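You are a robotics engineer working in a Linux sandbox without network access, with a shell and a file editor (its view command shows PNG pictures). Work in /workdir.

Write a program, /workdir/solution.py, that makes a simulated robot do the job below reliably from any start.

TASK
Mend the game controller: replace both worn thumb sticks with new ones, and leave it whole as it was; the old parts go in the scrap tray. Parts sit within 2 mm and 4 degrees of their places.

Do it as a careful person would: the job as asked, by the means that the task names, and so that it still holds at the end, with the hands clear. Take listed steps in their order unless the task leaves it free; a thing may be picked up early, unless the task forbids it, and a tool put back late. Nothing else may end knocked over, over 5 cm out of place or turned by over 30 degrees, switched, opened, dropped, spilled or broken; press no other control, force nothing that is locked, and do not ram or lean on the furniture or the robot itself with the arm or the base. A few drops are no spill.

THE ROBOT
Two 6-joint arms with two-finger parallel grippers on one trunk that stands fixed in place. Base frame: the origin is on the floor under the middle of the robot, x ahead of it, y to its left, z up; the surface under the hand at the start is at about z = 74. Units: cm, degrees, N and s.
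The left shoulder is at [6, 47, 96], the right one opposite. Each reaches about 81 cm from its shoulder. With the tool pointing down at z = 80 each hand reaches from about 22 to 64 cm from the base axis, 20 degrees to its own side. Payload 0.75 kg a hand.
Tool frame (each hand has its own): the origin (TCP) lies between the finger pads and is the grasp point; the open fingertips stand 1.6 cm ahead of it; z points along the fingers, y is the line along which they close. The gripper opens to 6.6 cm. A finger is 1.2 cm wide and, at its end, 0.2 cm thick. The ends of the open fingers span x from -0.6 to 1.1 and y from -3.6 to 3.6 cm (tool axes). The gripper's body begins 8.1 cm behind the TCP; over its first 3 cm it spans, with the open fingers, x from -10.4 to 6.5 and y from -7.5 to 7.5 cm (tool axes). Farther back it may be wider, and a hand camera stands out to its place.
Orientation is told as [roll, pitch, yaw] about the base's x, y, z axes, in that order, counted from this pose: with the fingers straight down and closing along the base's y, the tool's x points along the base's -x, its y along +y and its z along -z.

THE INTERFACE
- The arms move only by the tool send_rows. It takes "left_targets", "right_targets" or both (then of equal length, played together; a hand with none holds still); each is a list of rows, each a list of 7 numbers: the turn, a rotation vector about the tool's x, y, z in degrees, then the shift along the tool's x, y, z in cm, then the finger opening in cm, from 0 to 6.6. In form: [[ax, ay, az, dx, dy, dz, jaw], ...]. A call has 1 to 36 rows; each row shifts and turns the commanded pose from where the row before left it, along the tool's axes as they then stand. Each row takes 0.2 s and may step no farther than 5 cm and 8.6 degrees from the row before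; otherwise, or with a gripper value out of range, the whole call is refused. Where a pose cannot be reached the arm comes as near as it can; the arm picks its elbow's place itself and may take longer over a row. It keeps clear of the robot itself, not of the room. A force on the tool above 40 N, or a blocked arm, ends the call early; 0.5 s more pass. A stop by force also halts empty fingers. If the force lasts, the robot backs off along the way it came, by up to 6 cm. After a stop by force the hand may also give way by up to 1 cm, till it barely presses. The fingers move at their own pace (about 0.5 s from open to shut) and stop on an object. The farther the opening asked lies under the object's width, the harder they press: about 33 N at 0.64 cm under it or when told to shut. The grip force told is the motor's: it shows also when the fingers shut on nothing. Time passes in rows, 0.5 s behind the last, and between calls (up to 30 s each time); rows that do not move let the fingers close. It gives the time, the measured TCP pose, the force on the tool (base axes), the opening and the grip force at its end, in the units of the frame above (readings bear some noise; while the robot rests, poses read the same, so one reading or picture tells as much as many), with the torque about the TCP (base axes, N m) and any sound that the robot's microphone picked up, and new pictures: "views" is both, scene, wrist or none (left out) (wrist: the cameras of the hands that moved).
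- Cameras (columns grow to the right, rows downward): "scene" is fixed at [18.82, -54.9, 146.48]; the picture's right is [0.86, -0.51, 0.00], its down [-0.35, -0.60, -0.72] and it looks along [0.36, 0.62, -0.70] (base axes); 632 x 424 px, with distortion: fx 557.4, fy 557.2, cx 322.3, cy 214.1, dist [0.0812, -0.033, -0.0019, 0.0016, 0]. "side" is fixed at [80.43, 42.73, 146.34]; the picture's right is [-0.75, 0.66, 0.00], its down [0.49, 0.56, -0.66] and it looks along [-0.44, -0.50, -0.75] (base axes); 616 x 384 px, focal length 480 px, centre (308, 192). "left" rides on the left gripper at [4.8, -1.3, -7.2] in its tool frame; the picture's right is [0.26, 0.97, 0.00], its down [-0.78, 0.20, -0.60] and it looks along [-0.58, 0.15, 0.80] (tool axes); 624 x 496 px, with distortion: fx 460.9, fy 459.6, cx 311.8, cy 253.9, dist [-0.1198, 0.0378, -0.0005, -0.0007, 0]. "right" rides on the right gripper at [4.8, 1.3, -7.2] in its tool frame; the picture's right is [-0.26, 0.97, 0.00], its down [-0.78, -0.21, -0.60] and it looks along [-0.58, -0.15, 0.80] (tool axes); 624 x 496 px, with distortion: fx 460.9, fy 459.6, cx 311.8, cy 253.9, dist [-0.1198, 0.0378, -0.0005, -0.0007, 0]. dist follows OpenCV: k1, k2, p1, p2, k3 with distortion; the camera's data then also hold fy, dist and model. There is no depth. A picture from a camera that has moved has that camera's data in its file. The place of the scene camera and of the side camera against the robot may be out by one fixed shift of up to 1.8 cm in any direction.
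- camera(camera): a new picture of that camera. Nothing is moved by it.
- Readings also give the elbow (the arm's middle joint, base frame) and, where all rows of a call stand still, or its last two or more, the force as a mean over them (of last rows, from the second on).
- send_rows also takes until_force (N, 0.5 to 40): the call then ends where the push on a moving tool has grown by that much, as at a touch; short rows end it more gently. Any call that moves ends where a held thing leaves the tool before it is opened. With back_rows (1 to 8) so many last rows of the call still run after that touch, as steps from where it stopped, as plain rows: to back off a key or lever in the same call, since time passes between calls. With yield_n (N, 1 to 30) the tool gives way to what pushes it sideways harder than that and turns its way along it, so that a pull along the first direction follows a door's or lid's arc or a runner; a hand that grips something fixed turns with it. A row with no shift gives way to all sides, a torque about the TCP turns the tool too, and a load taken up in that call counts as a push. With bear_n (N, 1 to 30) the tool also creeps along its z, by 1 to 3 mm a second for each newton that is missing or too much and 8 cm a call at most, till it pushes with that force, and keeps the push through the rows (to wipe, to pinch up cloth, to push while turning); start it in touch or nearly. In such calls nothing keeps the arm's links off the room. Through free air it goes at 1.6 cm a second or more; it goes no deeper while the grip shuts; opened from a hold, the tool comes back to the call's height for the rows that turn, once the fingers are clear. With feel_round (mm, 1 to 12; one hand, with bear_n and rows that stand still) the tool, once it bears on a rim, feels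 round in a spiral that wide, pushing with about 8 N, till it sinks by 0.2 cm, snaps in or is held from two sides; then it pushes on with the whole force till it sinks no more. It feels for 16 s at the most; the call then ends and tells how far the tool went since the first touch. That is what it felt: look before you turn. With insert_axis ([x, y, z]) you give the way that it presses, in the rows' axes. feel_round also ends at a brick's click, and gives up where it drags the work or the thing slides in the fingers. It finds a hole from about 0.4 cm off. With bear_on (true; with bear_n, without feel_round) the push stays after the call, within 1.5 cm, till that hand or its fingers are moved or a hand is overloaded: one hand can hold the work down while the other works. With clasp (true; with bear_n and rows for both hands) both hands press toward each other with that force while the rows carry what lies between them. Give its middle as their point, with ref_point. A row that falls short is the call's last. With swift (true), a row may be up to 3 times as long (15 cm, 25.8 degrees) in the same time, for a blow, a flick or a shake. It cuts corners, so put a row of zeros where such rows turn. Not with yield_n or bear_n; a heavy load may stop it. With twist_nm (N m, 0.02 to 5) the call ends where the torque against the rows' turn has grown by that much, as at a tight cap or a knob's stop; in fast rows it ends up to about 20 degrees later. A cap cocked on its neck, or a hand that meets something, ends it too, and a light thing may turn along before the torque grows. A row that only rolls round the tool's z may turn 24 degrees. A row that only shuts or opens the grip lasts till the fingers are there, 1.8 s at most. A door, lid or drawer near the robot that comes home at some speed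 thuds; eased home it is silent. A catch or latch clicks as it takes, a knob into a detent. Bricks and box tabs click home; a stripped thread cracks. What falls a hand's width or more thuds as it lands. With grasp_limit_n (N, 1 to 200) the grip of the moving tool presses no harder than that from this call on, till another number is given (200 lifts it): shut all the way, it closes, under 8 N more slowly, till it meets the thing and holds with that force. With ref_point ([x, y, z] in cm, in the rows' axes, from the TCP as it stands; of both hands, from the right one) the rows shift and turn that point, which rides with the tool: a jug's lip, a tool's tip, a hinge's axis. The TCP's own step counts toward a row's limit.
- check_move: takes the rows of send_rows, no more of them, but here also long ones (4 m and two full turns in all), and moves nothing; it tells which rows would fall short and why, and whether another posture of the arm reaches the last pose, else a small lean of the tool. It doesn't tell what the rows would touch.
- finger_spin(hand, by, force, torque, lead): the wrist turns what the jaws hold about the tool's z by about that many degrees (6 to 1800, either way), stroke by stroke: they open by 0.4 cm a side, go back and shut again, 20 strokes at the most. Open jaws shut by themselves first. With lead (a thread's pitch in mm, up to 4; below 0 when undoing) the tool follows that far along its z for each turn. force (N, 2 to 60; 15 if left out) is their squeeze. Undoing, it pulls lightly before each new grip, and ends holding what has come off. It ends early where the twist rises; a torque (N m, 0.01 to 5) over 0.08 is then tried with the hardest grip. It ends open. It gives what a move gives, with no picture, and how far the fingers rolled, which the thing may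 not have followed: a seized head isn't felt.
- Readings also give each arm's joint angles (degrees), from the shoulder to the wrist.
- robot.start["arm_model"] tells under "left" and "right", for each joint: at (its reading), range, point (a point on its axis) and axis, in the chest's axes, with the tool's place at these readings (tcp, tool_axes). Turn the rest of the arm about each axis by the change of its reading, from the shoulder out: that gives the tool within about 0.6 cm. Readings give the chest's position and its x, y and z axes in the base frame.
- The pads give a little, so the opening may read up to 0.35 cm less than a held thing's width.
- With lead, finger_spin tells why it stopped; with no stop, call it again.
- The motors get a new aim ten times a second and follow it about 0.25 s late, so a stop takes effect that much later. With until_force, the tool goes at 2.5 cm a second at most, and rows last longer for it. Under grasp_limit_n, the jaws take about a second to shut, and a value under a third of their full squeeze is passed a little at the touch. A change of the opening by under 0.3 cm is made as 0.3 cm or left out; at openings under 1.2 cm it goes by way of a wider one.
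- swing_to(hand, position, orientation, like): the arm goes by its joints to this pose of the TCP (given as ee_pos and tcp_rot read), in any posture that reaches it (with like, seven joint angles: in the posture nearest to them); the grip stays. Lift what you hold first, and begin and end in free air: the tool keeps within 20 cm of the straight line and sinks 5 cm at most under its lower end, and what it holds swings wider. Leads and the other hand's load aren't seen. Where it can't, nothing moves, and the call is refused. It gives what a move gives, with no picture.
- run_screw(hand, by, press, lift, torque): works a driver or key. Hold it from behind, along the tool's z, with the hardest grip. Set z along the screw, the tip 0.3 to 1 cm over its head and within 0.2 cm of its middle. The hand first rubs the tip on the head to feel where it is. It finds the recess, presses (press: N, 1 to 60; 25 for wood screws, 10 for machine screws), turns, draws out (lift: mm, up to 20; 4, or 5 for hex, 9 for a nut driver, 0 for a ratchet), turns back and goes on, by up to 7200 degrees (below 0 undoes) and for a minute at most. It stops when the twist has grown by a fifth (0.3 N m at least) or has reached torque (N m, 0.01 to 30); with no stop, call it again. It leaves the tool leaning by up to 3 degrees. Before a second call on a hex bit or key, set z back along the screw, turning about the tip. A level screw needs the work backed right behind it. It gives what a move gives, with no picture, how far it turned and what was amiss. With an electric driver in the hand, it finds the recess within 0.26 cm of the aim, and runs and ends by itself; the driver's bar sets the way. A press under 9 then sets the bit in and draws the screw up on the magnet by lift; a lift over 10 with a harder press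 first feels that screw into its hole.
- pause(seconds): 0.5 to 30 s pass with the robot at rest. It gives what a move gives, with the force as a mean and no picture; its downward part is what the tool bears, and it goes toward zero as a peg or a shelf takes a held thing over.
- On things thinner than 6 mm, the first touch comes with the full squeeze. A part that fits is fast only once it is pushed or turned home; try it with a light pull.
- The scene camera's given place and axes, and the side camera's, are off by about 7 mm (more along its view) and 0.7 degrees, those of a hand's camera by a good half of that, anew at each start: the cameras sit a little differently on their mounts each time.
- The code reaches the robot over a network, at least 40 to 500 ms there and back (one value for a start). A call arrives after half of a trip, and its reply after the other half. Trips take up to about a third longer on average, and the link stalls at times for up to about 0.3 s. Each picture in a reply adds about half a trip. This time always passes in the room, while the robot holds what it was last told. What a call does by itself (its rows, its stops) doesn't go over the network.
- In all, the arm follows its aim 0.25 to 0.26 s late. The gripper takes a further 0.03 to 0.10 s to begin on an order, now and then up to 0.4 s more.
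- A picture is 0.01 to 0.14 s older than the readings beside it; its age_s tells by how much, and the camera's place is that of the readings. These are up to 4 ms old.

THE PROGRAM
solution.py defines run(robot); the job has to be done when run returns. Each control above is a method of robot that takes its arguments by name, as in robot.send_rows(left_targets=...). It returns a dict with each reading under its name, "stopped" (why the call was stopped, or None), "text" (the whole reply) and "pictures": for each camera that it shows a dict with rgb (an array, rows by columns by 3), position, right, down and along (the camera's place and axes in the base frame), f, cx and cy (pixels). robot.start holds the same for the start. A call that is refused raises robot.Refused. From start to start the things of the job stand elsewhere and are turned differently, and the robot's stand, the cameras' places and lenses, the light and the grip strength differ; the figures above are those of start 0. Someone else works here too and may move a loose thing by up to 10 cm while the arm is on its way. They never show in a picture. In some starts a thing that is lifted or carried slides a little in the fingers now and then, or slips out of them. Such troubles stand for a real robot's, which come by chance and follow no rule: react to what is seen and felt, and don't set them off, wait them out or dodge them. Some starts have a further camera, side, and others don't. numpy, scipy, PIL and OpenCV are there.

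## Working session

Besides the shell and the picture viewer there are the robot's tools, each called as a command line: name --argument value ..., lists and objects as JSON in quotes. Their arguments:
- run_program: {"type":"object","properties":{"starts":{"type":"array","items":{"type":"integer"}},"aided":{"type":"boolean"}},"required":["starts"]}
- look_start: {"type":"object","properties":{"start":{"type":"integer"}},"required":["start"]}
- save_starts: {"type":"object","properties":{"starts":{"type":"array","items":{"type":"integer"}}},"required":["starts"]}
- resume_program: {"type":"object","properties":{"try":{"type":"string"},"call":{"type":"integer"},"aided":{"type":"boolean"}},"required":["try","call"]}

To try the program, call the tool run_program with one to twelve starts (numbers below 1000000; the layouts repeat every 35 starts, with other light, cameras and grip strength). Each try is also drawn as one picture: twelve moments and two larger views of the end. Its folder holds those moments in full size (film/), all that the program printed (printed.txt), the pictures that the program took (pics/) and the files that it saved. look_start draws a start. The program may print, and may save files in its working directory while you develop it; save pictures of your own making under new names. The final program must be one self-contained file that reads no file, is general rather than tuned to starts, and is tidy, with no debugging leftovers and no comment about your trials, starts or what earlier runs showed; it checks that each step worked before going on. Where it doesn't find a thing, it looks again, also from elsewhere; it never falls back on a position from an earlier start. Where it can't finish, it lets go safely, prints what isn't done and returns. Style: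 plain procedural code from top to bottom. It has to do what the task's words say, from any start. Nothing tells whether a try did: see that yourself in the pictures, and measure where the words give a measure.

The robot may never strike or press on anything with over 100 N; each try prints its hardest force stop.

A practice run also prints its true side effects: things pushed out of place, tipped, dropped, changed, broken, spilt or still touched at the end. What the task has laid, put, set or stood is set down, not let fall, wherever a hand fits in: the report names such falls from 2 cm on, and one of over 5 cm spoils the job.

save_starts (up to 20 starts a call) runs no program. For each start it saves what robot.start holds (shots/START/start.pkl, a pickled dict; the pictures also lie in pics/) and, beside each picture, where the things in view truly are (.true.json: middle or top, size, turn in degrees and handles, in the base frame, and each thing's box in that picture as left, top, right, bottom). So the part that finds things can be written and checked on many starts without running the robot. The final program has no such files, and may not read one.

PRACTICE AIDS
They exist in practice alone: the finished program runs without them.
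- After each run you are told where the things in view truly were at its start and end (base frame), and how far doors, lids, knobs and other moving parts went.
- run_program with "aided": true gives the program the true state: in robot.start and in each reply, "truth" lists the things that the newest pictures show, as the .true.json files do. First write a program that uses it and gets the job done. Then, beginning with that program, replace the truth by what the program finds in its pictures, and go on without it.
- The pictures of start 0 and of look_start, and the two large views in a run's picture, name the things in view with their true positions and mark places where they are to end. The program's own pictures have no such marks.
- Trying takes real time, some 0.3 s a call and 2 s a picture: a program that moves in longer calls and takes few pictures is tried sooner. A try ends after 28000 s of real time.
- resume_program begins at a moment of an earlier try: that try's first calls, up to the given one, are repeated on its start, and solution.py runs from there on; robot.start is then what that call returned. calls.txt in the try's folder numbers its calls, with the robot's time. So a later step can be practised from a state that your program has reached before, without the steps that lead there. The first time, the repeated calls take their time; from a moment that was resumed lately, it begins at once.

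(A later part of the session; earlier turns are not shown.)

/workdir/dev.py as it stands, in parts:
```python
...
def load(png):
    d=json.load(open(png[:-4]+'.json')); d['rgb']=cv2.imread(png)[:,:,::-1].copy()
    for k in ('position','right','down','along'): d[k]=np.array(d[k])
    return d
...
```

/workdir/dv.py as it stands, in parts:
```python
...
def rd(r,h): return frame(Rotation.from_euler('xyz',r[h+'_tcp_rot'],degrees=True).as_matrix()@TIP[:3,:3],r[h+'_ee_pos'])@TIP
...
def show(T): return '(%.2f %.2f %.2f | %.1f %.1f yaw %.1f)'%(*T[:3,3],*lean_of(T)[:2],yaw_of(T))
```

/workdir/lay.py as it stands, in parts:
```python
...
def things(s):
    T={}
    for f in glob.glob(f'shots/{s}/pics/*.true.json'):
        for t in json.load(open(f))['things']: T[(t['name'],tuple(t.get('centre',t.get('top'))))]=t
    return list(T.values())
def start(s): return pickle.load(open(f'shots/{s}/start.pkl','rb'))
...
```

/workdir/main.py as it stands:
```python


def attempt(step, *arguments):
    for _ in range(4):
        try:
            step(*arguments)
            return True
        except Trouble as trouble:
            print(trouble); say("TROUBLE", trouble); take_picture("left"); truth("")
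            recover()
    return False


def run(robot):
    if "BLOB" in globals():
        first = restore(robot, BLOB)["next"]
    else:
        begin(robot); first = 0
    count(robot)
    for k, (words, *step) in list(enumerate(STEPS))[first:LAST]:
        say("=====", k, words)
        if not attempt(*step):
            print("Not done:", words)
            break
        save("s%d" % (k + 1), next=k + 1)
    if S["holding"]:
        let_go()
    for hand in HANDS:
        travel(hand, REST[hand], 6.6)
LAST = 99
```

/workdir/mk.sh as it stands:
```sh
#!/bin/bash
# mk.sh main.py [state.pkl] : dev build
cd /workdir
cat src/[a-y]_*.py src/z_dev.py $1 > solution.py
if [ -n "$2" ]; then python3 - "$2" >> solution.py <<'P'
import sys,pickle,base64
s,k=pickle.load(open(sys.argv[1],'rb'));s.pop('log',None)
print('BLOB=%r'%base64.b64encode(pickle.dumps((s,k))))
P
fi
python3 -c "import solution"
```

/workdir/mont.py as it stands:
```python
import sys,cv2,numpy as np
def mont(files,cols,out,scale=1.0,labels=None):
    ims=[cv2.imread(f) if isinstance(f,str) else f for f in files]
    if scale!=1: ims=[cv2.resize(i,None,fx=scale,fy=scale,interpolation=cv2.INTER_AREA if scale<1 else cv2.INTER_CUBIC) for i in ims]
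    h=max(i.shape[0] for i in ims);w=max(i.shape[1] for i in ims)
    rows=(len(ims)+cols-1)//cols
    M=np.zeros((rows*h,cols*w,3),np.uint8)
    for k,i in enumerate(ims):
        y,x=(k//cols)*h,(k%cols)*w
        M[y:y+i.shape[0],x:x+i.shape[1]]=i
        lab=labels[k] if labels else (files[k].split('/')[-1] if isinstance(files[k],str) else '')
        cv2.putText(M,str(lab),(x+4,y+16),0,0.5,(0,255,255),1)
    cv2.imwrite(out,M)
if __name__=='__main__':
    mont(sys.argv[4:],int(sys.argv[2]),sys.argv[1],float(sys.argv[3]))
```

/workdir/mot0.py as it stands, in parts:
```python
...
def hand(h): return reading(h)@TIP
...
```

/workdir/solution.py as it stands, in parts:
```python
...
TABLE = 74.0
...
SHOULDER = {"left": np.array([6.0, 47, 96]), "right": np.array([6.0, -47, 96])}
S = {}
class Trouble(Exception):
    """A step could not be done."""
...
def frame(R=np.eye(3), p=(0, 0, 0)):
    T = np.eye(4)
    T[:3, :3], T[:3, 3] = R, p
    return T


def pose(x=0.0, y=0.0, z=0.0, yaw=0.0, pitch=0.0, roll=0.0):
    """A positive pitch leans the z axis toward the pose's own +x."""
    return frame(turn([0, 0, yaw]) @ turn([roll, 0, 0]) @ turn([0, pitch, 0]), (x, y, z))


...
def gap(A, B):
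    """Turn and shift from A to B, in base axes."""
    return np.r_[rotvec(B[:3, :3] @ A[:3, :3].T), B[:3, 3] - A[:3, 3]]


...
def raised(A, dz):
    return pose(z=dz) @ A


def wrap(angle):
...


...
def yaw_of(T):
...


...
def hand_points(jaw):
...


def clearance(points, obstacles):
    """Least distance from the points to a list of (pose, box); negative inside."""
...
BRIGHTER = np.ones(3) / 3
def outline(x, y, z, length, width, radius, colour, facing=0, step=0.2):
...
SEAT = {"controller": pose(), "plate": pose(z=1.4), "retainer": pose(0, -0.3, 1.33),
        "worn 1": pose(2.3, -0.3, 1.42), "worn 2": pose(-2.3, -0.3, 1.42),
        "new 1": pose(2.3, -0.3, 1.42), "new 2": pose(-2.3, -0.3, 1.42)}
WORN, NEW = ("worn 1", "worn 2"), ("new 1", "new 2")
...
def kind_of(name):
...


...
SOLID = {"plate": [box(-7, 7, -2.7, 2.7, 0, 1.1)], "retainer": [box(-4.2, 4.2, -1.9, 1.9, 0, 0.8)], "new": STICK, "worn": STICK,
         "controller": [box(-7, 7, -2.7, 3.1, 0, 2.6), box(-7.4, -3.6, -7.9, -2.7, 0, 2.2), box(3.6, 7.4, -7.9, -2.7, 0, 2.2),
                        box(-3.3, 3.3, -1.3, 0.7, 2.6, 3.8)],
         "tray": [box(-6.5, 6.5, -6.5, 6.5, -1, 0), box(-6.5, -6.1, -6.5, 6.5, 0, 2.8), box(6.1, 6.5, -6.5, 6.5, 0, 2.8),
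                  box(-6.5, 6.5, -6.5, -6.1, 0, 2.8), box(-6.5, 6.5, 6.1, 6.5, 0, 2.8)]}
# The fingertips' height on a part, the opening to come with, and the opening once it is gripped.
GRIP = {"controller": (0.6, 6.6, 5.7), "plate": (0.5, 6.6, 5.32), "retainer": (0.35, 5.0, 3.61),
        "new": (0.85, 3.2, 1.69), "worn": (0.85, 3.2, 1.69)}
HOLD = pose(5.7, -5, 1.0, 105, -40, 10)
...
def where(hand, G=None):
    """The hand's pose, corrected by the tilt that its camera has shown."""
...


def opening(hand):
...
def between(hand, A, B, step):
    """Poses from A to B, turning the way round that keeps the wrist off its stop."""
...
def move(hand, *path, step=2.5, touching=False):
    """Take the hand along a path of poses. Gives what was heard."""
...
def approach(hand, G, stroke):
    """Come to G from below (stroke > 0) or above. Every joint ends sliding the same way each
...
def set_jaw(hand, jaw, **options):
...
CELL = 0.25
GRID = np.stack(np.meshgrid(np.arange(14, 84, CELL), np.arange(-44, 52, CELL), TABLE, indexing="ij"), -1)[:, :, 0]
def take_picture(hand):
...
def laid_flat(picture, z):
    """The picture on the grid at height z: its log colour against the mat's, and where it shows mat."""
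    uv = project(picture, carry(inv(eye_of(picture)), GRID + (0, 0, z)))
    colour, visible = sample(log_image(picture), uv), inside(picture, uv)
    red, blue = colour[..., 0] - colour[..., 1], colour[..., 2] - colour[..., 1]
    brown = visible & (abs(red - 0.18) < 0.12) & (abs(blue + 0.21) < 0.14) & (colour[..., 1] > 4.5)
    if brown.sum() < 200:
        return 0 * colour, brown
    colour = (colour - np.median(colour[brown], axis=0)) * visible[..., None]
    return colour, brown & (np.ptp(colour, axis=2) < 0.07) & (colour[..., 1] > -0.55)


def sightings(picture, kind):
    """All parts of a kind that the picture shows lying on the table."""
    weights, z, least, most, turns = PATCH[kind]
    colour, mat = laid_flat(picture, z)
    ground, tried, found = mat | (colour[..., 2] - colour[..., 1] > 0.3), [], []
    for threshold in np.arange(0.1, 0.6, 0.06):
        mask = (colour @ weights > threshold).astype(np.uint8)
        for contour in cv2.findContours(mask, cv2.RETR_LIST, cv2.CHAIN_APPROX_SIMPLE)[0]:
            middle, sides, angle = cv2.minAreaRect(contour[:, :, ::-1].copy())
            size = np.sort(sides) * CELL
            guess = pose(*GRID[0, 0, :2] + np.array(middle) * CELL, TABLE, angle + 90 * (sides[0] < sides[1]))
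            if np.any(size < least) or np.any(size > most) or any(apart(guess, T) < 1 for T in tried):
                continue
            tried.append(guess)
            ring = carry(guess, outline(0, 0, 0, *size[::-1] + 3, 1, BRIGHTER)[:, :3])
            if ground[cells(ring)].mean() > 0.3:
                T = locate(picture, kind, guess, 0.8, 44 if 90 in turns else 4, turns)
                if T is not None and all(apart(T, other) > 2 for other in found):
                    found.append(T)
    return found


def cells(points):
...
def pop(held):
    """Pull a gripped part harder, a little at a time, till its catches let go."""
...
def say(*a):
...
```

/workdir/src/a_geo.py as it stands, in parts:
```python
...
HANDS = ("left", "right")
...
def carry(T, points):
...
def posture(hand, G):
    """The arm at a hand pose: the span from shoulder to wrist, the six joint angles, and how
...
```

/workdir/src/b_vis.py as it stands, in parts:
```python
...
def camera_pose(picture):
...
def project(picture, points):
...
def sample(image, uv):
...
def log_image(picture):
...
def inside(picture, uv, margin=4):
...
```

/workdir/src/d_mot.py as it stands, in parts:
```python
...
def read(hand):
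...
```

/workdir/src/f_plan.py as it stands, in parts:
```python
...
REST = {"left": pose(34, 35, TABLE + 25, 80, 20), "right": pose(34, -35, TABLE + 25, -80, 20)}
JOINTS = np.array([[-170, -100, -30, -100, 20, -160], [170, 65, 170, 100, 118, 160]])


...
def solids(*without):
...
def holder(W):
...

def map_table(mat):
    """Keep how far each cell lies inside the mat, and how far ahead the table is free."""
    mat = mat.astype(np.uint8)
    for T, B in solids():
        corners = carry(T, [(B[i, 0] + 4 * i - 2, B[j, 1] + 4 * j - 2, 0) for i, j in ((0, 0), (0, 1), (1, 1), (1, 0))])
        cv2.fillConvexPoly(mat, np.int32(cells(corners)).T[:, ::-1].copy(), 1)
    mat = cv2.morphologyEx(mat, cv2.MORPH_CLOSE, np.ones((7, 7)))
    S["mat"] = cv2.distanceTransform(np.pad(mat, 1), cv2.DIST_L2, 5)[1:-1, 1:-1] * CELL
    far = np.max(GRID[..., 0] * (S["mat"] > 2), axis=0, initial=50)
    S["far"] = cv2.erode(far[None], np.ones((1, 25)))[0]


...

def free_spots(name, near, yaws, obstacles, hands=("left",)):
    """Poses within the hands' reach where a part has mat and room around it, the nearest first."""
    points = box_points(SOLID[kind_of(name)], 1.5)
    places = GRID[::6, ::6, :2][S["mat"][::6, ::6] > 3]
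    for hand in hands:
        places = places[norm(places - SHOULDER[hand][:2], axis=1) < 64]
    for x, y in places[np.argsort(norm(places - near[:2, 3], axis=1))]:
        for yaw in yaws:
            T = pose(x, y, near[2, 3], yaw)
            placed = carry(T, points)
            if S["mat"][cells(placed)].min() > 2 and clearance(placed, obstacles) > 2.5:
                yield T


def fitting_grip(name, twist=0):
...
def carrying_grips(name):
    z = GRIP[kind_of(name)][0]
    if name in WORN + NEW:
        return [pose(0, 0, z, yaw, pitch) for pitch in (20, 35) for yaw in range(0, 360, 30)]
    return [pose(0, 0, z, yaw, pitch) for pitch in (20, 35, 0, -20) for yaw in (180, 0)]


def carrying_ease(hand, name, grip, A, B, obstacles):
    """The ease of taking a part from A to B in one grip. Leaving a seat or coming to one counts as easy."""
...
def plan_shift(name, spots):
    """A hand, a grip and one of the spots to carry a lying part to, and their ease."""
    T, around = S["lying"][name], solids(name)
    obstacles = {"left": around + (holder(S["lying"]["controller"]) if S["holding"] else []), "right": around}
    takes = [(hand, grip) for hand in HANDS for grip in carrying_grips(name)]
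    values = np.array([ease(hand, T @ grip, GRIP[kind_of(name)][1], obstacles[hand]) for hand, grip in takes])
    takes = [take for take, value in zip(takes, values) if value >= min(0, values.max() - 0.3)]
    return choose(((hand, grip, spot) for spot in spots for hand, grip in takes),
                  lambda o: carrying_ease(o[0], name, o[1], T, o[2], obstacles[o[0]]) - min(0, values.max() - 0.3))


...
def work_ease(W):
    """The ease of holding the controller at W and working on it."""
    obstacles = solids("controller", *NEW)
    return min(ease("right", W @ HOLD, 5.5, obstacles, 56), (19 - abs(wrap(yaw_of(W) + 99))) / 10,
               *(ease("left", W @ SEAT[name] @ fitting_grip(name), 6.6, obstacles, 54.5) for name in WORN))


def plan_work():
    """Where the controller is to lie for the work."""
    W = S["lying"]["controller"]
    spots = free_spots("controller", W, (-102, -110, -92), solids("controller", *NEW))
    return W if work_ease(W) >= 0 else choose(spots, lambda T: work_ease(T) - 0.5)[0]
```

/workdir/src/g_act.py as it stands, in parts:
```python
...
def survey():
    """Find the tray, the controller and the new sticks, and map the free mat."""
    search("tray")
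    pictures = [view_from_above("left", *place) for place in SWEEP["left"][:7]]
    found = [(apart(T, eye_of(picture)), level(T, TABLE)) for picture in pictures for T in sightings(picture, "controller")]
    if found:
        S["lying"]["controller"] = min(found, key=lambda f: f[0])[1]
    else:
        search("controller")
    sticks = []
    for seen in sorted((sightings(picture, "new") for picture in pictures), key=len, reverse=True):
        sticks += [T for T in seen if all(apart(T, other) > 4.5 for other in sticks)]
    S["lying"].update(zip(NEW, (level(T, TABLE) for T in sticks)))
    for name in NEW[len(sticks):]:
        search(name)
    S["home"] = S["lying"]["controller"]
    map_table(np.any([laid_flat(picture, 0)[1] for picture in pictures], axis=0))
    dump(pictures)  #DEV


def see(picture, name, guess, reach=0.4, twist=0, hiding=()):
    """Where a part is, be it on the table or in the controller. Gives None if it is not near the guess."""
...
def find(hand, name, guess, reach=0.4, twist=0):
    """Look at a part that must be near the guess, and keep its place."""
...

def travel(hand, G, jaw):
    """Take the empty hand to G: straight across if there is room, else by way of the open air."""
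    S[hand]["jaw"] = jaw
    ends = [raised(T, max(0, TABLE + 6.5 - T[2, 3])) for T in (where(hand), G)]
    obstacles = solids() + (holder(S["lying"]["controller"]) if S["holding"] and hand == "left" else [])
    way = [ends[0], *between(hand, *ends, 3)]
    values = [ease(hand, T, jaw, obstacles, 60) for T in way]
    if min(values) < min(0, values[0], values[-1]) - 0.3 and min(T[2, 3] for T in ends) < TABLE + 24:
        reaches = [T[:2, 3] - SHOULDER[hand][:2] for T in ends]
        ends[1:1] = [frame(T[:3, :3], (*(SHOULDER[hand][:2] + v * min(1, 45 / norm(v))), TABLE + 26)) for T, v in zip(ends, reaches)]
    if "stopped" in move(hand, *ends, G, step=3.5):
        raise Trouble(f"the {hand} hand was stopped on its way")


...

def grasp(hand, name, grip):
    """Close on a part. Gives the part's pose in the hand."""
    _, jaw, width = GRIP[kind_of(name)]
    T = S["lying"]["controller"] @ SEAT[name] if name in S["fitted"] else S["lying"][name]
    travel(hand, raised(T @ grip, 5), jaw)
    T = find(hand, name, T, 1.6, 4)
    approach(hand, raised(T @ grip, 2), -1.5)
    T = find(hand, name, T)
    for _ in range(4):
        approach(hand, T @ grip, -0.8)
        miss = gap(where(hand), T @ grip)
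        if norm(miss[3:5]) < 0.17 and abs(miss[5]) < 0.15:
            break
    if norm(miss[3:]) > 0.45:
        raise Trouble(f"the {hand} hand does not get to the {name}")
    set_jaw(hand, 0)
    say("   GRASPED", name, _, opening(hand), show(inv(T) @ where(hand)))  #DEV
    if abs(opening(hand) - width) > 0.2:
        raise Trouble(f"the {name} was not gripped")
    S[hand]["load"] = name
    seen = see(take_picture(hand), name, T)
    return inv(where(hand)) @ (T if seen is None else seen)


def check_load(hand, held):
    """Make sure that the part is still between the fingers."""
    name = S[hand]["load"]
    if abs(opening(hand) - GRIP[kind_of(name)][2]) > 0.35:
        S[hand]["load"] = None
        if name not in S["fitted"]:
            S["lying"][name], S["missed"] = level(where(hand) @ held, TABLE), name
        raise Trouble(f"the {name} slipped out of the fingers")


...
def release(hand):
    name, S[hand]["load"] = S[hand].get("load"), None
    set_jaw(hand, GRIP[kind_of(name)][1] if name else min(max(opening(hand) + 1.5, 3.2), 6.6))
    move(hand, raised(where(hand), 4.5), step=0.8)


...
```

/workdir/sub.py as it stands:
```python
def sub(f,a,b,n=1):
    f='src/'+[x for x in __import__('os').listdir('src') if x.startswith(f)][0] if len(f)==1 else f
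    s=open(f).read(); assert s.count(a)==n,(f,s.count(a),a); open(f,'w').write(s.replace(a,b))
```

```bash
cd /workdir && echo 25; awk '/===== 1/,0' runs/028_start25/log.txt | grep -v TRUTH | cut -c1-330 | head -9; echo 23;  awk '/===== 1/,0' runs/028_start23/log.txt | grep -v "TRUTH\|miss" | cut -c1-330 | sed -n 10,24p; echo 0; awk '/===== 1/,0' runs/028_start0/log.txt | grep -v "TRUTH" | cut -c1-200 | sed -n '4,19p;52,72p'; echo 26; grep "see#" runs/028_start26/log.txt | head -12 | cut -c1-150
```

```text
25
===== 1 make room for the work
WORK (50.11 10.59 74.00 | 0.0 0.0 yaw -72.4) -> (50.00 11.50 74.00 | 0.0 0.0 yaw -92.0) 1.1980369619770834
SHIFT new 1 left (0.00 0.00 0.85 | -20.0 0.0 yaw 90.0) (70.51 29.39 74.00 | 0.0 0.0 yaw 120.5) -> (57.50 13.00 74.00 | 0.0 0.0 yaw 88.0) 0.14902221045466302
  t=67.8 l (58.63 36.09 100.70 | -35.7 10.3 yaw 68.6) F [4.3, 0.7, 1.0] jaw 3.21 lag [ 12.02  -6.85 -20.7 ] left hand out of reach, approached as far as the arm can: row 5 (row 5: the arm is stretched; short by 0.7 cm and 5.0 degrees)
      miss [-11.88   6.7   20.85] sag [-0.1  -0.7   0.51  0.05 -0.49  0.22]
TROUBLE the left hand was stopped on its way
WORK (50.11 10.59 74.00 | 0.0 0.0 yaw -72.4) -> (50.00 11.50 74.00 | 0.0 0.0 yaw -92.0) 1.1980369619770834
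SHIFT new 1 left (0.00 0.00 0.85 | -20.0 0.0 yaw 90.0) (70.51 29.39 74.00 | 0.0 0.0 yaw 120.5) -> (57.50 13.00 74.00 | 0.0 0.0 yaw 88.0) 0.14902221045466302
  t=99.3 l (58.57 35.91 100.98 | -35.7 10.1 yaw 68.3) F [-6.7, 0.5, -1.2] jaw 3.21 lag [ 12.08  -6.67 -20.98] left hand out of reach, approached as far as the arm can: row 3 (row 3: the arm is stretched; short by 0.6 cm and 5.0 degrees)
23
  t=83.0 l (54.21 18.68 74.53 | -26.2 21.3 yaw 48.8) F [-15.7, 6.1, 7.2] jaw 3.2 lag [0.   0.48 0.03]
  t=84.6 l (54.29 18.66 74.48 | -26.9 21.1 yaw 49.3) F [2.5, -1.1, 10.7] jaw 1.67 lag [-0.08  0.5   0.08]
   GRASPED new 1 2 1.67 (-0.17 -0.01 0.82 | 35.3 0.5 yaw -89.8)
  see#17 l new 94/101 (54.27 18.61 73.65 | -0.3 -1.7 yaw 139.4) hand in it (0.00 -0.07 0.83 | 35.0 0.2 yaw -89.6)
  t=86.5 l (54.31 18.74 75.27 | -26.5 21.6 yaw 49.4) F [-14.5, 5.6, 3.3] jaw 1.67 lag [ 0.21 -0.09  1.4 ]
  t=87.6 l (54.14 18.83 75.58 | -26.1 22.2 yaw 47.4) F [-20.4, 7.2, 6.4] jaw 1.67 lag [-6.79  1.44  1.32] left hand out of reach, approached as far as the arm can: row 1 (row 1: joint 2 at its end (1 is at the shoulder); short by 0.7 cm and 3.0 d
TROUBLE the left hand was stopped while it carried the new 1
  t=89.5 l (54.22 18.80 75.60 | -26.0 21.9 yaw 47.0) F [-25.0, 8.7, 8.6] jaw 1.67 lag [-0.07  0.03 -0.52]
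  t=90.9 l (54.34 18.76 76.08 | -25.9 21.8 yaw 46.6) F [-26.6, 9.9, 8.7] jaw 1.67 lag [-0.19  0.07 -0.49]
  t=93.4 l (54.35 18.82 76.15 | -25.6 21.8 yaw 46.4) F [-3.3, 1.8, 0.5] jaw 3.17 lag [-0.2   0.02 -0.55]
  t=95.6 l (54.24 18.72 79.39 | -24.3 22.5 yaw 45.8) F [0.8, -0.2, -3.8] jaw 3.17 lag [ 0.69 -0.26  2.77]
WORK (36.99 -6.84 74.00 | 0.0 0.0 yaw -66.8) -> (36.50 -0.50 74.00 | 0.0 0.0 yaw -92.0) 0.7856499632798755
SHIFT new 1 left (0.00 0.00 0.85 | -17.3 -10.0 yaw 120.0) (54.18 18.77 73.66 | 0.2 -1.5 yaw 139.5) -> (50.00 13.00 73.66 | 0.0 0.0 yaw 88.0) 0.2999999999999998
  t=130.7 l (45.50 24.03 99.90 | 1.8 25.4 yaw -7.7) F [-17.3, 7.8, -9.4] jaw 3.17 lag [  8.67  -5.23 -20.5 ] left hand out of reach, approached as far as the arm can: row 21 (row 21: joint 5 at its end (1 is at the shoulder); short by 0.3 cm and 6.0
TROUBLE the left hand was stopped on its way
0
  t=51.0 l (58.90 6.86 79.83 | -32.1 -12.3 yaw 111.5) F [-7.1, 5.8, 2.5] jaw 3.2 lag [-0.12 -0.39 -0.16]
      miss [-0.16  0.11 -0.02] sag [-0.23 -0.43 -0.27  0.07 -0.28  0.07]
  see#23 l new 155/158 (58.71 5.66 73.39 | -1.2 -0.8 yaw 111.0) hand in it (0.90 -0.65 6.46 | 0.3 33.0 yaw 0.6)
  t=53.6 l (58.52 4.90 76.67 | -34.3 -13.2 yaw 110.2) F [-11.1, 6.2, 2.8] jaw 3.2 lag [0.47 0.33 0.03]
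      miss [-0.17 -0.78  0.43] sag [-0.23 -0.43 -0.27  0.07 -0.28  0.07]
  see#24 l new 145/149 (58.48 5.66 73.30 | -2.0 -0.7 yaw 110.6) hand in it (-0.85 0.23 3.34 | -0.3 34.6 yaw -0.4)
  t=56.2 l (58.45 5.12 74.53 | -35.4 -13.3 yaw 110.1) F [-8.3, 4.4, 3.0] jaw 3.2 lag [ 0.42  0.36 -0.15]
      miss [-0.01 -0.56  0.39] sag [-0.23 -0.43 -0.27  0.07 -0.28  0.07]
  t=58.6 l (58.50 5.41 74.35 | -35.0 -13.2 yaw 110.2) F [-6.6, 5.0, 3.4] jaw 3.2 lag [ 0.38  0.32 -0.17]
      miss [ 0.04 -0.27  0.21] sag [-0.23 -0.43 -0.27  0.07 -0.28  0.07]
  t=61.0 l (58.47 5.61 73.94 | -34.9 -13.0 yaw 110.3) F [-11.1, 6.5, 3.4] jaw 3.2 lag [0.39 0.26 0.14]
      miss [ 0.   -0.07 -0.21] sag [-0.23 -0.43 -0.27  0.07 -0.28  0.07]
  t=63.4 l (58.44 5.62 74.08 | -34.8 -12.9 yaw 110.5) F [-10.5, 6.4, 3.6] jaw 3.2 lag [0.42 0.28 0.11]
      miss [-0.03 -0.06 -0.07] sag [-0.23 -0.43 -0.27  0.07 -0.28  0.07]
  t=64.8 l (58.61 5.61 74.11 | -34.9 -13.3 yaw 110.5) F [-6.1, 3.3, 2.0] jaw 2.27 lag [0.26 0.29 0.07]
   GRASPED new 1 3 2.27 (-0.11 -0.11 0.81 | -0.2 35.2 yaw -0.1)
  t=99.9 l (52.97 6.86 76.50 | -31.3 11.1 yaw 68.9) F [-13.2, 7.8, 2.7] jaw 3.2 lag [ 0.04  0.05 -0.19]
  t=101.9 l (52.97 6.83 80.55 | -30.8 11.4 yaw 68.8) F [-0.7, -0.1, -3.0] jaw 3.2 lag [ 0.34 -0.28  1.84]
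      miss [ 0.   -0.04 -0.45] sag [-0.12 -0.45 -0.26 -0.05 -0.29 -0.11]
  see#29 l new 157/164 (53.15 6.64 73.12 | 0.1 -0.8 yaw 79.3) hand in it (0.19 0.12 7.43 | 6.1 32.7 yaw -10.4)
SHIFT new 2 left (0.00 0.00 0.85 | -20.0 0.0 yaw 90.0) (51.86 27.36 74.00 | 0.0 0.0 yaw 93.8) -> (44.00 25.00 74.00 | 0.0 0.0 yaw -102.0) 0.15840565037863552
  t=139.8 l (44.35 24.34 100.28 | 15.0 6.9 yaw -70.2) F [11.7, -7.8, 3.4] jaw 3.2 lag [  7.43   3.03 -20.84]
  t=146.4 l (51.80 26.83 80.15 | 0.5 -20.6 yaw -176.5) F [-0.4, 0.8, 1.3] jaw 3.2 lag [-0.02  0.54 -0.72]
      miss [-0.06 -0.54  0.3 ] sag [ 0.05 -0.24 -0.39  0.03  0.01 -0.08]
  see#30 l new 139/151 (53.16 26.24 74.46 | -1.9 -2.0 yaw 93.0) hand in it (0.47 1.14 5.75 | -18.7 -1.2 yaw 90.1)
  t=149.0 l (53.27 26.01 77.43 | -0.9 -22.4 yaw -177.0) F [1.2, -1.0, 2.8] jaw 3.2 lag [-0.21  0.56 -0.72]
      miss [ 0.13 -0.26  0.12] sag [ 0.05 -0.24 -0.39  0.03  0.01 -0.08]
  see#31 l new 142/150 (52.96 26.22 74.28 | -3.1 -2.7 yaw 93.0) hand in it (-0.40 -0.44 3.12 | -19.8 -1.0 yaw 89.4)
  t=151.6 l (53.59 25.42 76.80 | -3.2 -24.5 yaw -177.1) F [-2.4, -1.8, 17.5] jaw 3.2 lag [-0.84  1.28 -2.34]
      miss [ 0.67 -0.85  1.68] sag [ 0.05 -0.24 -0.39  0.03  0.01 -0.08]
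  t=154.0 l (53.49 25.46 76.82 | -3.3 -24.9 yaw -176.9) F [-1.2, -1.6, 19.3] jaw 3.2 lag [-1.    1.5  -2.61]
      miss [ 0.58 -0.81  1.69] sag [ 0.05 -0.24 -0.39  0.03  0.01 -0.08]
  t=156.3 l (53.42 25.54 76.80 | -3.3 -25.1 yaw -176.8) F [-4.5, -1.2, 20.5] jaw 3.17 lag [-1.18  1.67 -2.84]
      miss [ 0.5  -0.73  1.68] sag [ 0.05 -0.24 -0.39  0.03  0.01 -0.08]
  t=158.7 l (53.24 25.60 76.82 | -3.3 -25.5 yaw -176.8) F [-5.4, -0.6, 25.0] jaw 3.2 lag [-1.24  1.86 -3.11]
      miss [ 0.32 -0.67  1.69] sag [ 0.05 -0.24 -0.39  0.03  0.01 -0.08]
TROUBLE the left hand does not get to the new 2
26
  see#1 r tray 226/252 (44.28 -8.12 72.73 | -6.1 1.2 yaw 178.2) hand in it (-2.88 9.00 28.23 | -39.8 -4.4 yaw 103.1)
  see#2 l controller 102/350 98/350 (32.25 46.27 77.32 | -12.6 3.9 yaw -176.3) hand in it (3.10 21.46 21.49 | 19.6 -1.8 yaw -104.5)
  see#3 r tray 239/252 (44.95 -6.29 73.00 | 4.0 -1.6 yaw 88.0) hand in it (-5.40 -3.44 29.20 | 6.4 -29.0 yaw -168.2)
  see#4 l controller 104/350 103/350 (32.02 46.85 76.47 | -10.2 4.9 yaw -176.1) hand in it (3.46 20.75 22.30 | 21.5 -1.5 yaw -104.8)
  see#5 r tray 234/252 (44.30 -7.49 72.96 | -4.5 0.8 yaw 178.1) hand in it (-3.24 8.72 28.33 | -37.6 -4.3 yaw 103.2)
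  see#6 l controller 96/350 99/350 (32.08 46.68 76.62 | -10.9 5.8 yaw -175.3) hand in it (4.03 20.90 21.79 | 20.8 -0.8 yaw -105.8)
  see#7 r tray 240/252 (44.74 -6.11 73.07 | 4.2 -0.9 yaw 87.9) hand in it (-5.56 -3.62 29.68 | 5.2 -29.1 yaw -167.7)
  see#8 l controller 103/350 99/350 (32.12 46.53 76.82 | -11.8 4.2 yaw -176.2) hand in it (3.20 21.19 21.25 | 19.7 -2.2 yaw -104.5)
```

```bash
cd /workdir && python3 - <<'E'
exec(open('dv.py').read())
import os
rows=[]
for f in glob.glob('runs/028_*/s1.pkl')+['runs/027_start1/s13.pkl']:
    s,k=pickle.load(open(f,'rb'))
    for e in s['log']:
        h=e['h'];r=e['r'];sp,a,_=posture(h,rd(r,h));j=np.array(r[h+'_joint angles'])[[0,1,3,4,5,6]]
        rows.append([h=='left',sp,*a,*j])
R=np.array(rows)
for m in (0,1):
    X=R[R[:,0]==m];print(m,len(X))
    for k in range(6):
        A=np.c_[X[:,2+k],np.ones(len(X))];c=np.linalg.lstsq(A,X[:,8+k],rcond=None)[0];print(k,c,np.std(A@c-X[:,8+k]).round(2),X[:,2+k].min().round(),X[:,2+k].max().round())
ims=[cv2.imread(f) for f in sorted(glob.glob('runs/028_start26/pics/*left.png'))[3:7]]
mont(ims,4,'v/a.png',0.55)
E
grep -A3 "joint 5 at" runs/028_start23/log.txt | cut -c200-420 | head -3; tail -c 600 runs/028_start23/calls.txt; ls runs/028_start23
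```

```text
0 91
0 [1.    0.009] 0.03 6.0 76.0
1 [ 1.001 78.838] 0.04 -90.0 -19.0
2 [ 1.002 11.063] 0.06 35.0 104.0
3 [ 1.001 -0.006] 0.06 -63.0 33.0
4 [ 1.001 -0.097] 0.06 30.0 92.0
5 [ 1.    -0.051] 0.06 -154.0 121.0
1 256
0 [-1.     0.012] 0.03 -57.0 2.0
1 [ 1.001 78.836] 0.04 -90.0 -19.0
2 [ 1.    11.175] 0.06 26.0 118.0
3 [-1.002  0.004] 0.05 -57.0 -8.0
4 [ 1.    -0.013] 0.06 24.0 104.0
5 [-1.    -0.052] 0.07 -126.0 -10.0
nd (1 is at the shoulder); short by 0.3 cm and 6.0


ows
79 279.2 s send_rows
80 280.7 s send_rows
81 282.9 s send_rows
82 285.1 s send_rows
83 285.5 s camera
84 293.8 s send_rows
85 296.4 s send_rows
86 304.5 s send_rows
87 305.6 s send_rows
88 305.9 s camera
89 308.7 s send_rows
90 309.0 s camera
91 311.9 s send_rows
92 313.5 s send_rows
93 313.8 s camera
94 315.6 s send_rows
95 317.9 s send_rows
96 320.3 s send_rows
97 320.6 s camera
98 323.5 s send_rows
99 323.9 s camera
100 326.7 s send_rows
101 328.5 s send_rows
102 328.8 s camera
103 330.6 s send_rows
104 332.9 s send_rows
105 341.0 s send_rows
106 342.2 s send_rows
107 344.3 s send_rows
calls.txt
film
film.png
log.txt
pics
printed.txt
s1.pkl
see001_tray.jpg
see002_controller.jpg
see003_controller.jpg
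see004_controller.jpg
see005_controller.jpg
see006_controller.jpg
see007_controller.jpg
see008_controller.jpg
see009_new.jpg
see010_new.jpg
see011_new.jpg
see012_new.jpg
see013_new.jpg
see014_new.jpg
see015_new.jpg
see016_new.jpg
see017_new.jpg
see018_new.jpg
see019_new.jpg
see020_new.jpg
see021_new.jpg
see022_new.jpg
see023_new.jpg
see024_new.jpg
see025_new.jpg
see026_new.jpg
see027_new.jpg
see028_controller.jpg
see029_controller.jpg
see030_controller.jpg
see031_controller.jpg
solution.py
survey.pkl
```

View /workdir/v/a.png

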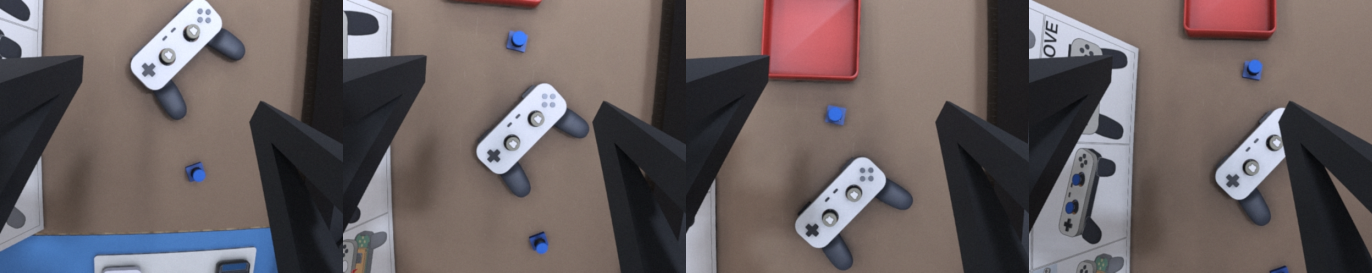

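```bash
cd /workdir && python3 - <<'E'
exec(open('dv.py').read())
from lay import start
G=np.stack(np.meshgrid(np.arange(32,56,.5),np.arange(-10,24,.5),74.,indexing='ij'),-1)[:,:,0]
out=[]
for s in range(40):
    d=start(s)
    for h in HANDS:
        p=d['pictures'][h];uv=project(p,carry(inv(camera_pose(p)),G));c=sample(log_image(p),uv)[inside(p,uv)]
        c=c[c[:,1]>4.4]
        if len(c)>300:
            r,b=c[:,0]-c[:,1],c[:,2]-c[:,1];H,e1,e2=np.histogram2d(r,b,[np.arange(-.5,.6,.02)]*2);i,j=np.unravel_index(cv2.GaussianBlur(H,(0,0),1).argmax(),H.shape)
            out.append((s,e1[i]+.01,e2[j]+.01,np.median(c[:,1])))
o=np.array(out);print(np.percentile(o[:,1:],[0,5,25,50,75,95,100],axis=0));print(o[np.argsort(o[:,2])[[0,1,2,-3,-2,-1]]]);print(o[np.argsort(o[:,1])[[0,1,2,-3,-2,-1]]])
im=cv2.imread(sorted(glob.glob('runs/028_start26/pics/*left.png'))[4])[:,:,::-1].astype(float);L=np.log(im+25)
for n,(u,v) in dict(mat=(200,120),mat2=(400,420),shade=(140,380),leaflet=(30,300),plate=(310,200),stick=(318,72),handle=(420,225)).items(): c=L[v-3:v+3,u-3:u+3].mean((0,1));print(n,c[0]-c[1],c[2]-c[1],c[1])
E
```

```text
[[ 0.01  -0.25   4.751]
 [ 0.105 -0.23   4.815]
 [ 0.15  -0.19   4.909]
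 [ 0.17  -0.17   4.981]
 [ 0.19  -0.15   5.04 ]
 [ 0.215 -0.105  5.123]
 [ 0.23  -0.01   5.251]]
[[ 5.     0.19  -0.25   5.01 ]
 [ 5.     0.15  -0.23   4.917]
 [10.     0.19  -0.23   5.098]
 [26.     0.11  -0.05   4.857]
 [21.     0.01  -0.01   5.023]
 [14.     0.01  -0.01   5.179]]
[[14.     0.01  -0.01   5.179]
 [21.     0.01  -0.01   5.023]
 [24.     0.09  -0.11   4.835]
 [29.     0.23  -0.19   4.897]
 [37.     0.23  -0.23   5.01 ]
 [38.     0.23  -0.21   5.061]]
mat 0.10768133145684189 -0.053707438271800356 4.987735548977454
mat2 0.10292979864050711 -0.0665096443990203 4.91871538505646
shade 0.12019724190321401 -0.06760140046667118 4.701021543120997
leaflet -0.02953779497940534 0.06507950160358256 4.115981930179924
plate -0.010632837811903606 0.0615901789435096 5.221810281927535
stick -0.5352512896957382 0.5913390496501929 5.021264223241678
handle -0.06262382855852255 0.14856320765651354 4.8813626038643125
```

```bash
cd /workdir && python3 - <<'E'
from sub import sub
sub('c','"controller": (0.6, 6.6, 5.7)','"controller": (0.6, 6.6, 5.37)')
sub('c','"new": (0.85, 3.2, 1.69), "worn": (0.85, 3.2, 1.69)','"new": (0.85, 4.2, 1.69), "worn": (0.85, 4.2, 1.69)')
sub('e','''    """The picture on the grid at height z: its log colour against the mat's, and where it shows mat."""
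''','''    """The picture on the grid at height z: its log colour against the mat's, where it shows the mat,
    and where the blue mat beside it. The mat is the warmest wide patch that this camera has seen."""
''')
sub('e','''    brown = visible & (abs(red - 0.18) < 0.12) & (abs(blue + 0.21) < 0.14) & (colour[..., 1] > 4.5)
    if brown.sum() < 200:
        return 0 * colour, brown
    colour = (colour - np.median(colour[brown], axis=0)) * visible[..., None]
    return colour, brown & (np.ptp(colour, axis=2) < 0.07) & (colour[..., 1] > -0.55)
''','''    plain, arm = visible & (abs(red + blue) < 0.15) & (colour[..., 1] > 4.5), S[picture["hand"]]
    counts, warmths = np.histogram((red - blue)[plain], np.arange(0, 0.62, 0.02))
    peaks = (counts > 600) & (counts >= np.roll(counts, 1)) & (counts >= np.roll(counts, -1))
    arm["warmth"] = np.max(warmths[:-1][peaks] + 0.01, initial=arm.get("warmth", 0.12))
    brown = plain & (abs(red - blue - arm["warmth"]) < 0.08)
    if brown.sum() < 200:
        return 0 * colour, brown, brown
    colour = (colour - np.median(colour[brown], axis=0)) * visible[..., None]
    lit = colour[..., 1] > -0.55
    return colour, brown & lit & (np.ptp(colour, axis=2) < 0.07), lit & (colour[..., 2] - colour[..., 0] > 0.7)
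''')
sub('e','''    colour, mat = laid_flat(picture, z)
    ground, tried, found = mat | (colour[..., 2] - colour[..., 1] > 0.3), [], []''','''    colour, mat, blue_mat = laid_flat(picture, z)
    ground, tried, found = mat | blue_mat, [], []''')
sub('g','''map_table(np.any([laid_flat(picture, 0)[1] for picture in pictures], axis=0))''','''map_table(*np.any([laid_flat(picture, 0)[1:] for picture in pictures], axis=0))''')
s=open('src/f_plan.py').read()
a=s.index('def map_table');b=s.index('def free_spots')
s=s[:a]+'''def depth(mask):
    """How far each cell lies inside the mask, small holes aside."""
    mask = cv2.morphologyEx(mask.astype(np.uint8), cv2.MORPH_CLOSE, np.ones((7, 7)))
    return cv2.distanceTransform(np.pad(mask, 1), cv2.DIST_L2, 5)[1:-1, 1:-1] * CELL


def map_table(mat, blue_mat):
    """Keep how far each cell lies inside the mat, and how far ahead the table is free."""
    for name, T in S["lying"].items():
        points = carry(inv(T), GRID)[..., :2]
        for B in SOLID[kind_of(name)]:
            mat = mat | np.all((points > B[0, :2] - 2) & (points < B[1, :2] + 2), axis=2)
    S["mat"] = depth(mat)
    far = np.max(GRID[..., 0] * (depth(mat | blue_mat) > 1.5), axis=0, initial=50)
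    S["far"] = cv2.erode(far[None], np.ones((1, 17)))[0]


def ease(hand, G, jaw, obstacles, margin=2.5):
    """The least of a hand pose's margins: to the arm's limits and the trunk, to the obstacles, and
    to whatever stands leaning back beyond the free table."""
    span, angles, _ = posture(hand, frame(S[hand]["tilt"].T @ G[:3, :3], G[:3, 3]))
    least = min(60.6 - span, (-9 - angles[1]) / 2.5, (120 - abs(angles[3])) / 8, (angles[4] - 2) / 8, (126 - angles[4]) / 5,
                (175 - abs(angles[5])) / 8, carry(G, (0, 0, 21.55))[0] - 14.5) - margin
    if least < -2:
        return least
    points = carry(G, hand_points(jaw))
    ahead = np.min(S["far"][cells(points)[1]] + 0.5 * (points[:, 2] - TABLE) - points[:, 0])
    return min(least, ahead, clearance(points, obstacles) - 0.5)


def choose(options, score):
    """An early option that scores well, else the first that scores zero, else the best. Gives its score too."""
    best = None, -99
    for n, option in enumerate(options):
        value = score(option)
        if value > best[1] + 0.1:
            best = option, value
        if best[1] >= max(0, 1 - n / 150):
            break
    return best


'''+s[b:]
s=s.replace('JOINTS = np.array([[-170, -100, -30, -100, 20, -160], [170, 65, 170, 100, 118, 160]])\n','')
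open('src/f_plan.py','w').write(s)
sub('f','''[pose(0, 0, z, yaw, pitch) for pitch in (20, 35) for yaw in range(0, 360, 30)]''','''[pose(0, 0, z + (pitch - 20) / 100, yaw, pitch) for pitch in (20, 35) for yaw in range(0, 360, 30)]''')
sub('f','''    takes = [take for take, value in zip(takes, values) if value >= min(0, values.max() - 0.3)]
    return choose(((hand, grip, spot) for spot in spots for hand, grip in takes),
                  lambda o: carrying_ease(o[0], name, o[1], T, o[2], obstacles[o[0]]) - min(0, values.max() - 0.3))''',
'''    takes = [take for take, value in zip(takes, values) if value >= min(0, values.max() - 0.5)]
    return choose(((hand, grip, spot) for spot in spots for hand, grip in takes),
                  lambda o: carrying_ease(o[0], name, o[1], T, o[2], obstacles[o[0]]) - min(0, values.max() - 0.5))''')
sub('f','''    return min(ease("right", W @ HOLD, 5.5, obstacles, 56), (19 - abs(wrap(yaw_of(W) + 99))) / 10,
               *(ease("left", W @ SEAT[name] @ fitting_grip(name), 6.6, obstacles, 54.5) for name in WORN))''',
'''    return min(ease("right", W @ HOLD, 5.5, obstacles, 3), (20 - abs(wrap(yaw_of(W) + 100))) / 10,
               *(ease("left", W @ SEAT[name] @ fitting_grip(name), 6.6, obstacles, 4.5) for name in WORN))''')
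sub('f','lambda T: work_ease(T) - 0.5)[0]','work_ease)[0]')
s=open('src/g_act.py').read()
a=s.index('def travel');b=s.index('def use')
s=s[:a]+'''def overhead(hand, G):
    """The upright pose high above G and nearer the shoulder, with the wrist turned as it is at G."""
    reach = G[:2, 3] - SHOULDER[hand][:2]
    T = pose(*SHOULDER[hand][:2] + reach * min(1, 43 / norm(reach)), TABLE + 24, yaw_of(G))
    return T @ pose(yaw=posture(hand, T)[1][5] - posture(hand, G)[1][5])


def travel(hand, G, jaw):
    """Take the empty hand to G: straight across if there is room, else by way of the open air."""
    A, B = (raised(T, max(0, TABLE + 6.5 - T[2, 3])) for T in (where(hand), G))
    obstacles = solids() + (holder(S["lying"]["controller"]) if S["holding"] and hand == "left" else [])
    routes = [A, B], [A, overhead(hand, A), overhead(hand, B), B]
    direct, round_about = (min(ease(hand, T, jaw, obstacles, 0.7) for ends in zip(route, route[1:])
                               for T in between(hand, *ends, 3)) for route in routes)
    S[hand]["jaw"] = jaw
    if "stopped" in move(hand, *routes[int(direct < min(0, round_about - 0.2))], G, step=3.5):
        raise Trouble(f"the {hand} hand was stopped on its way")


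'''+s[b:]
a=s.index('def grasp');b=s.index('def check_load')
s=s[:a]+'''def come_to(hand, G, tolerance):
    """Come down to G, and again till the hand is close enough to it."""
    for _ in range(4):
        approach(hand, G, -0.8)
        miss = gap(where(hand), G)[3:]
        if max(norm(miss[:2]), abs(miss[2])) < tolerance or miss[2] < -1:
            break
    if norm(miss) > 3 * tolerance:
        raise Trouble(f"the {hand} hand does not get to its part")


def grasp(hand, name, grip):
    """Close on a part. Gives the part's pose in the hand."""
    _, jaw, width = GRIP[kind_of(name)]
    T = S["lying"].get(name)
    if name in S["fitted"]:
        T, jaw = S["lying"]["controller"] @ SEAT[name], min(jaw, width + 1.5)
    travel(hand, raised(T @ grip, 5), jaw)
    T = find(hand, name, T, 1.6, 4)
    come_to(hand, raised(T @ grip, 2.2), 0.4)
    T = find(hand, name, T)
    come_to(hand, T @ grip, 0.17)
    set_jaw(hand, 0)
    say("   GRASPED", name, opening(hand), show(inv(T) @ where(hand)))  #DEV
    if abs(opening(hand) - width) > 0.2:
        raise Trouble(f"the {name} was not gripped")
    S[hand]["load"] = name
    seen = see(take_picture(hand), name, T)
    return inv(where(hand)) @ (T if seen is None else seen)


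'''+s[b:]
open('src/g_act.py','w').write(s)
sub('g','''    name, S[hand]["load"] = S[hand].get("load"), None
    set_jaw(hand, GRIP[kind_of(name)][1] if name else min(max(opening(hand) + 1.5, 3.2), 6.6))''','''    S[hand]["load"] = None
    set_jaw(hand, float(np.clip(opening(hand) + 1.5, 3.2, 6.6)))''')
E
cat > t19.py <<'E'
# offline survey on saved pictures: mat map + far line vs truth
exec(open('dv.py').read())
import solution as so
from solution import *
from lay import things
so.LOG=open('log.txt','w')
def state(d):
    s,k=pickle.load(open(d+'/s1.pkl','rb'));S.clear();S.update(s);S['quiet']=1;S.pop('log',None)
    P=pickle.load(open(d+'/survey.pkl','rb'));map_table(*np.any([laid_flat(p,0)[1:] for p in P],axis=0));return P
if __name__=='__main__':
  ims=[];labs=[]
  for d in sorted(sum((glob.glob(g) for g in sys.argv[1:]),[])):
    try:P=state(d)
    except FileNotFoundError: continue
    n=int(d.split('start')[1]);im=np.zeros((*S['mat'].shape,3),np.uint8);im[np.any([laid_flat(p,0)[2] for p in P],0)]=(120,40,0);im[S['mat']>0]=90;im[S['mat']>2]=140
    im[cells(np.c_[S['far'],GRID[0,:,1]])]=(0,0,255)
    for t in things(n%35):
        if 'centre' in t and any(w in t['name'] for w in('leaflet','new','tray','game','rest')):
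            im[cells(carry(pose(*t['centre'],t['yaw']),outline(0,0,0,*t['size'][:2],.1,BRIGHTER)[:,:3]))]=(0,255,255)
    ims.append(im[::-1,::-1].copy());labs.append('%d w%.2f'%(n,S['left']['warmth']))
  mont(ims,6,'v/a.png',0.8,labs)
E
./mk.sh main.py && python3 t19.py 'runs/028_*' 'runs/027_*'
```

```text
(no output)
```

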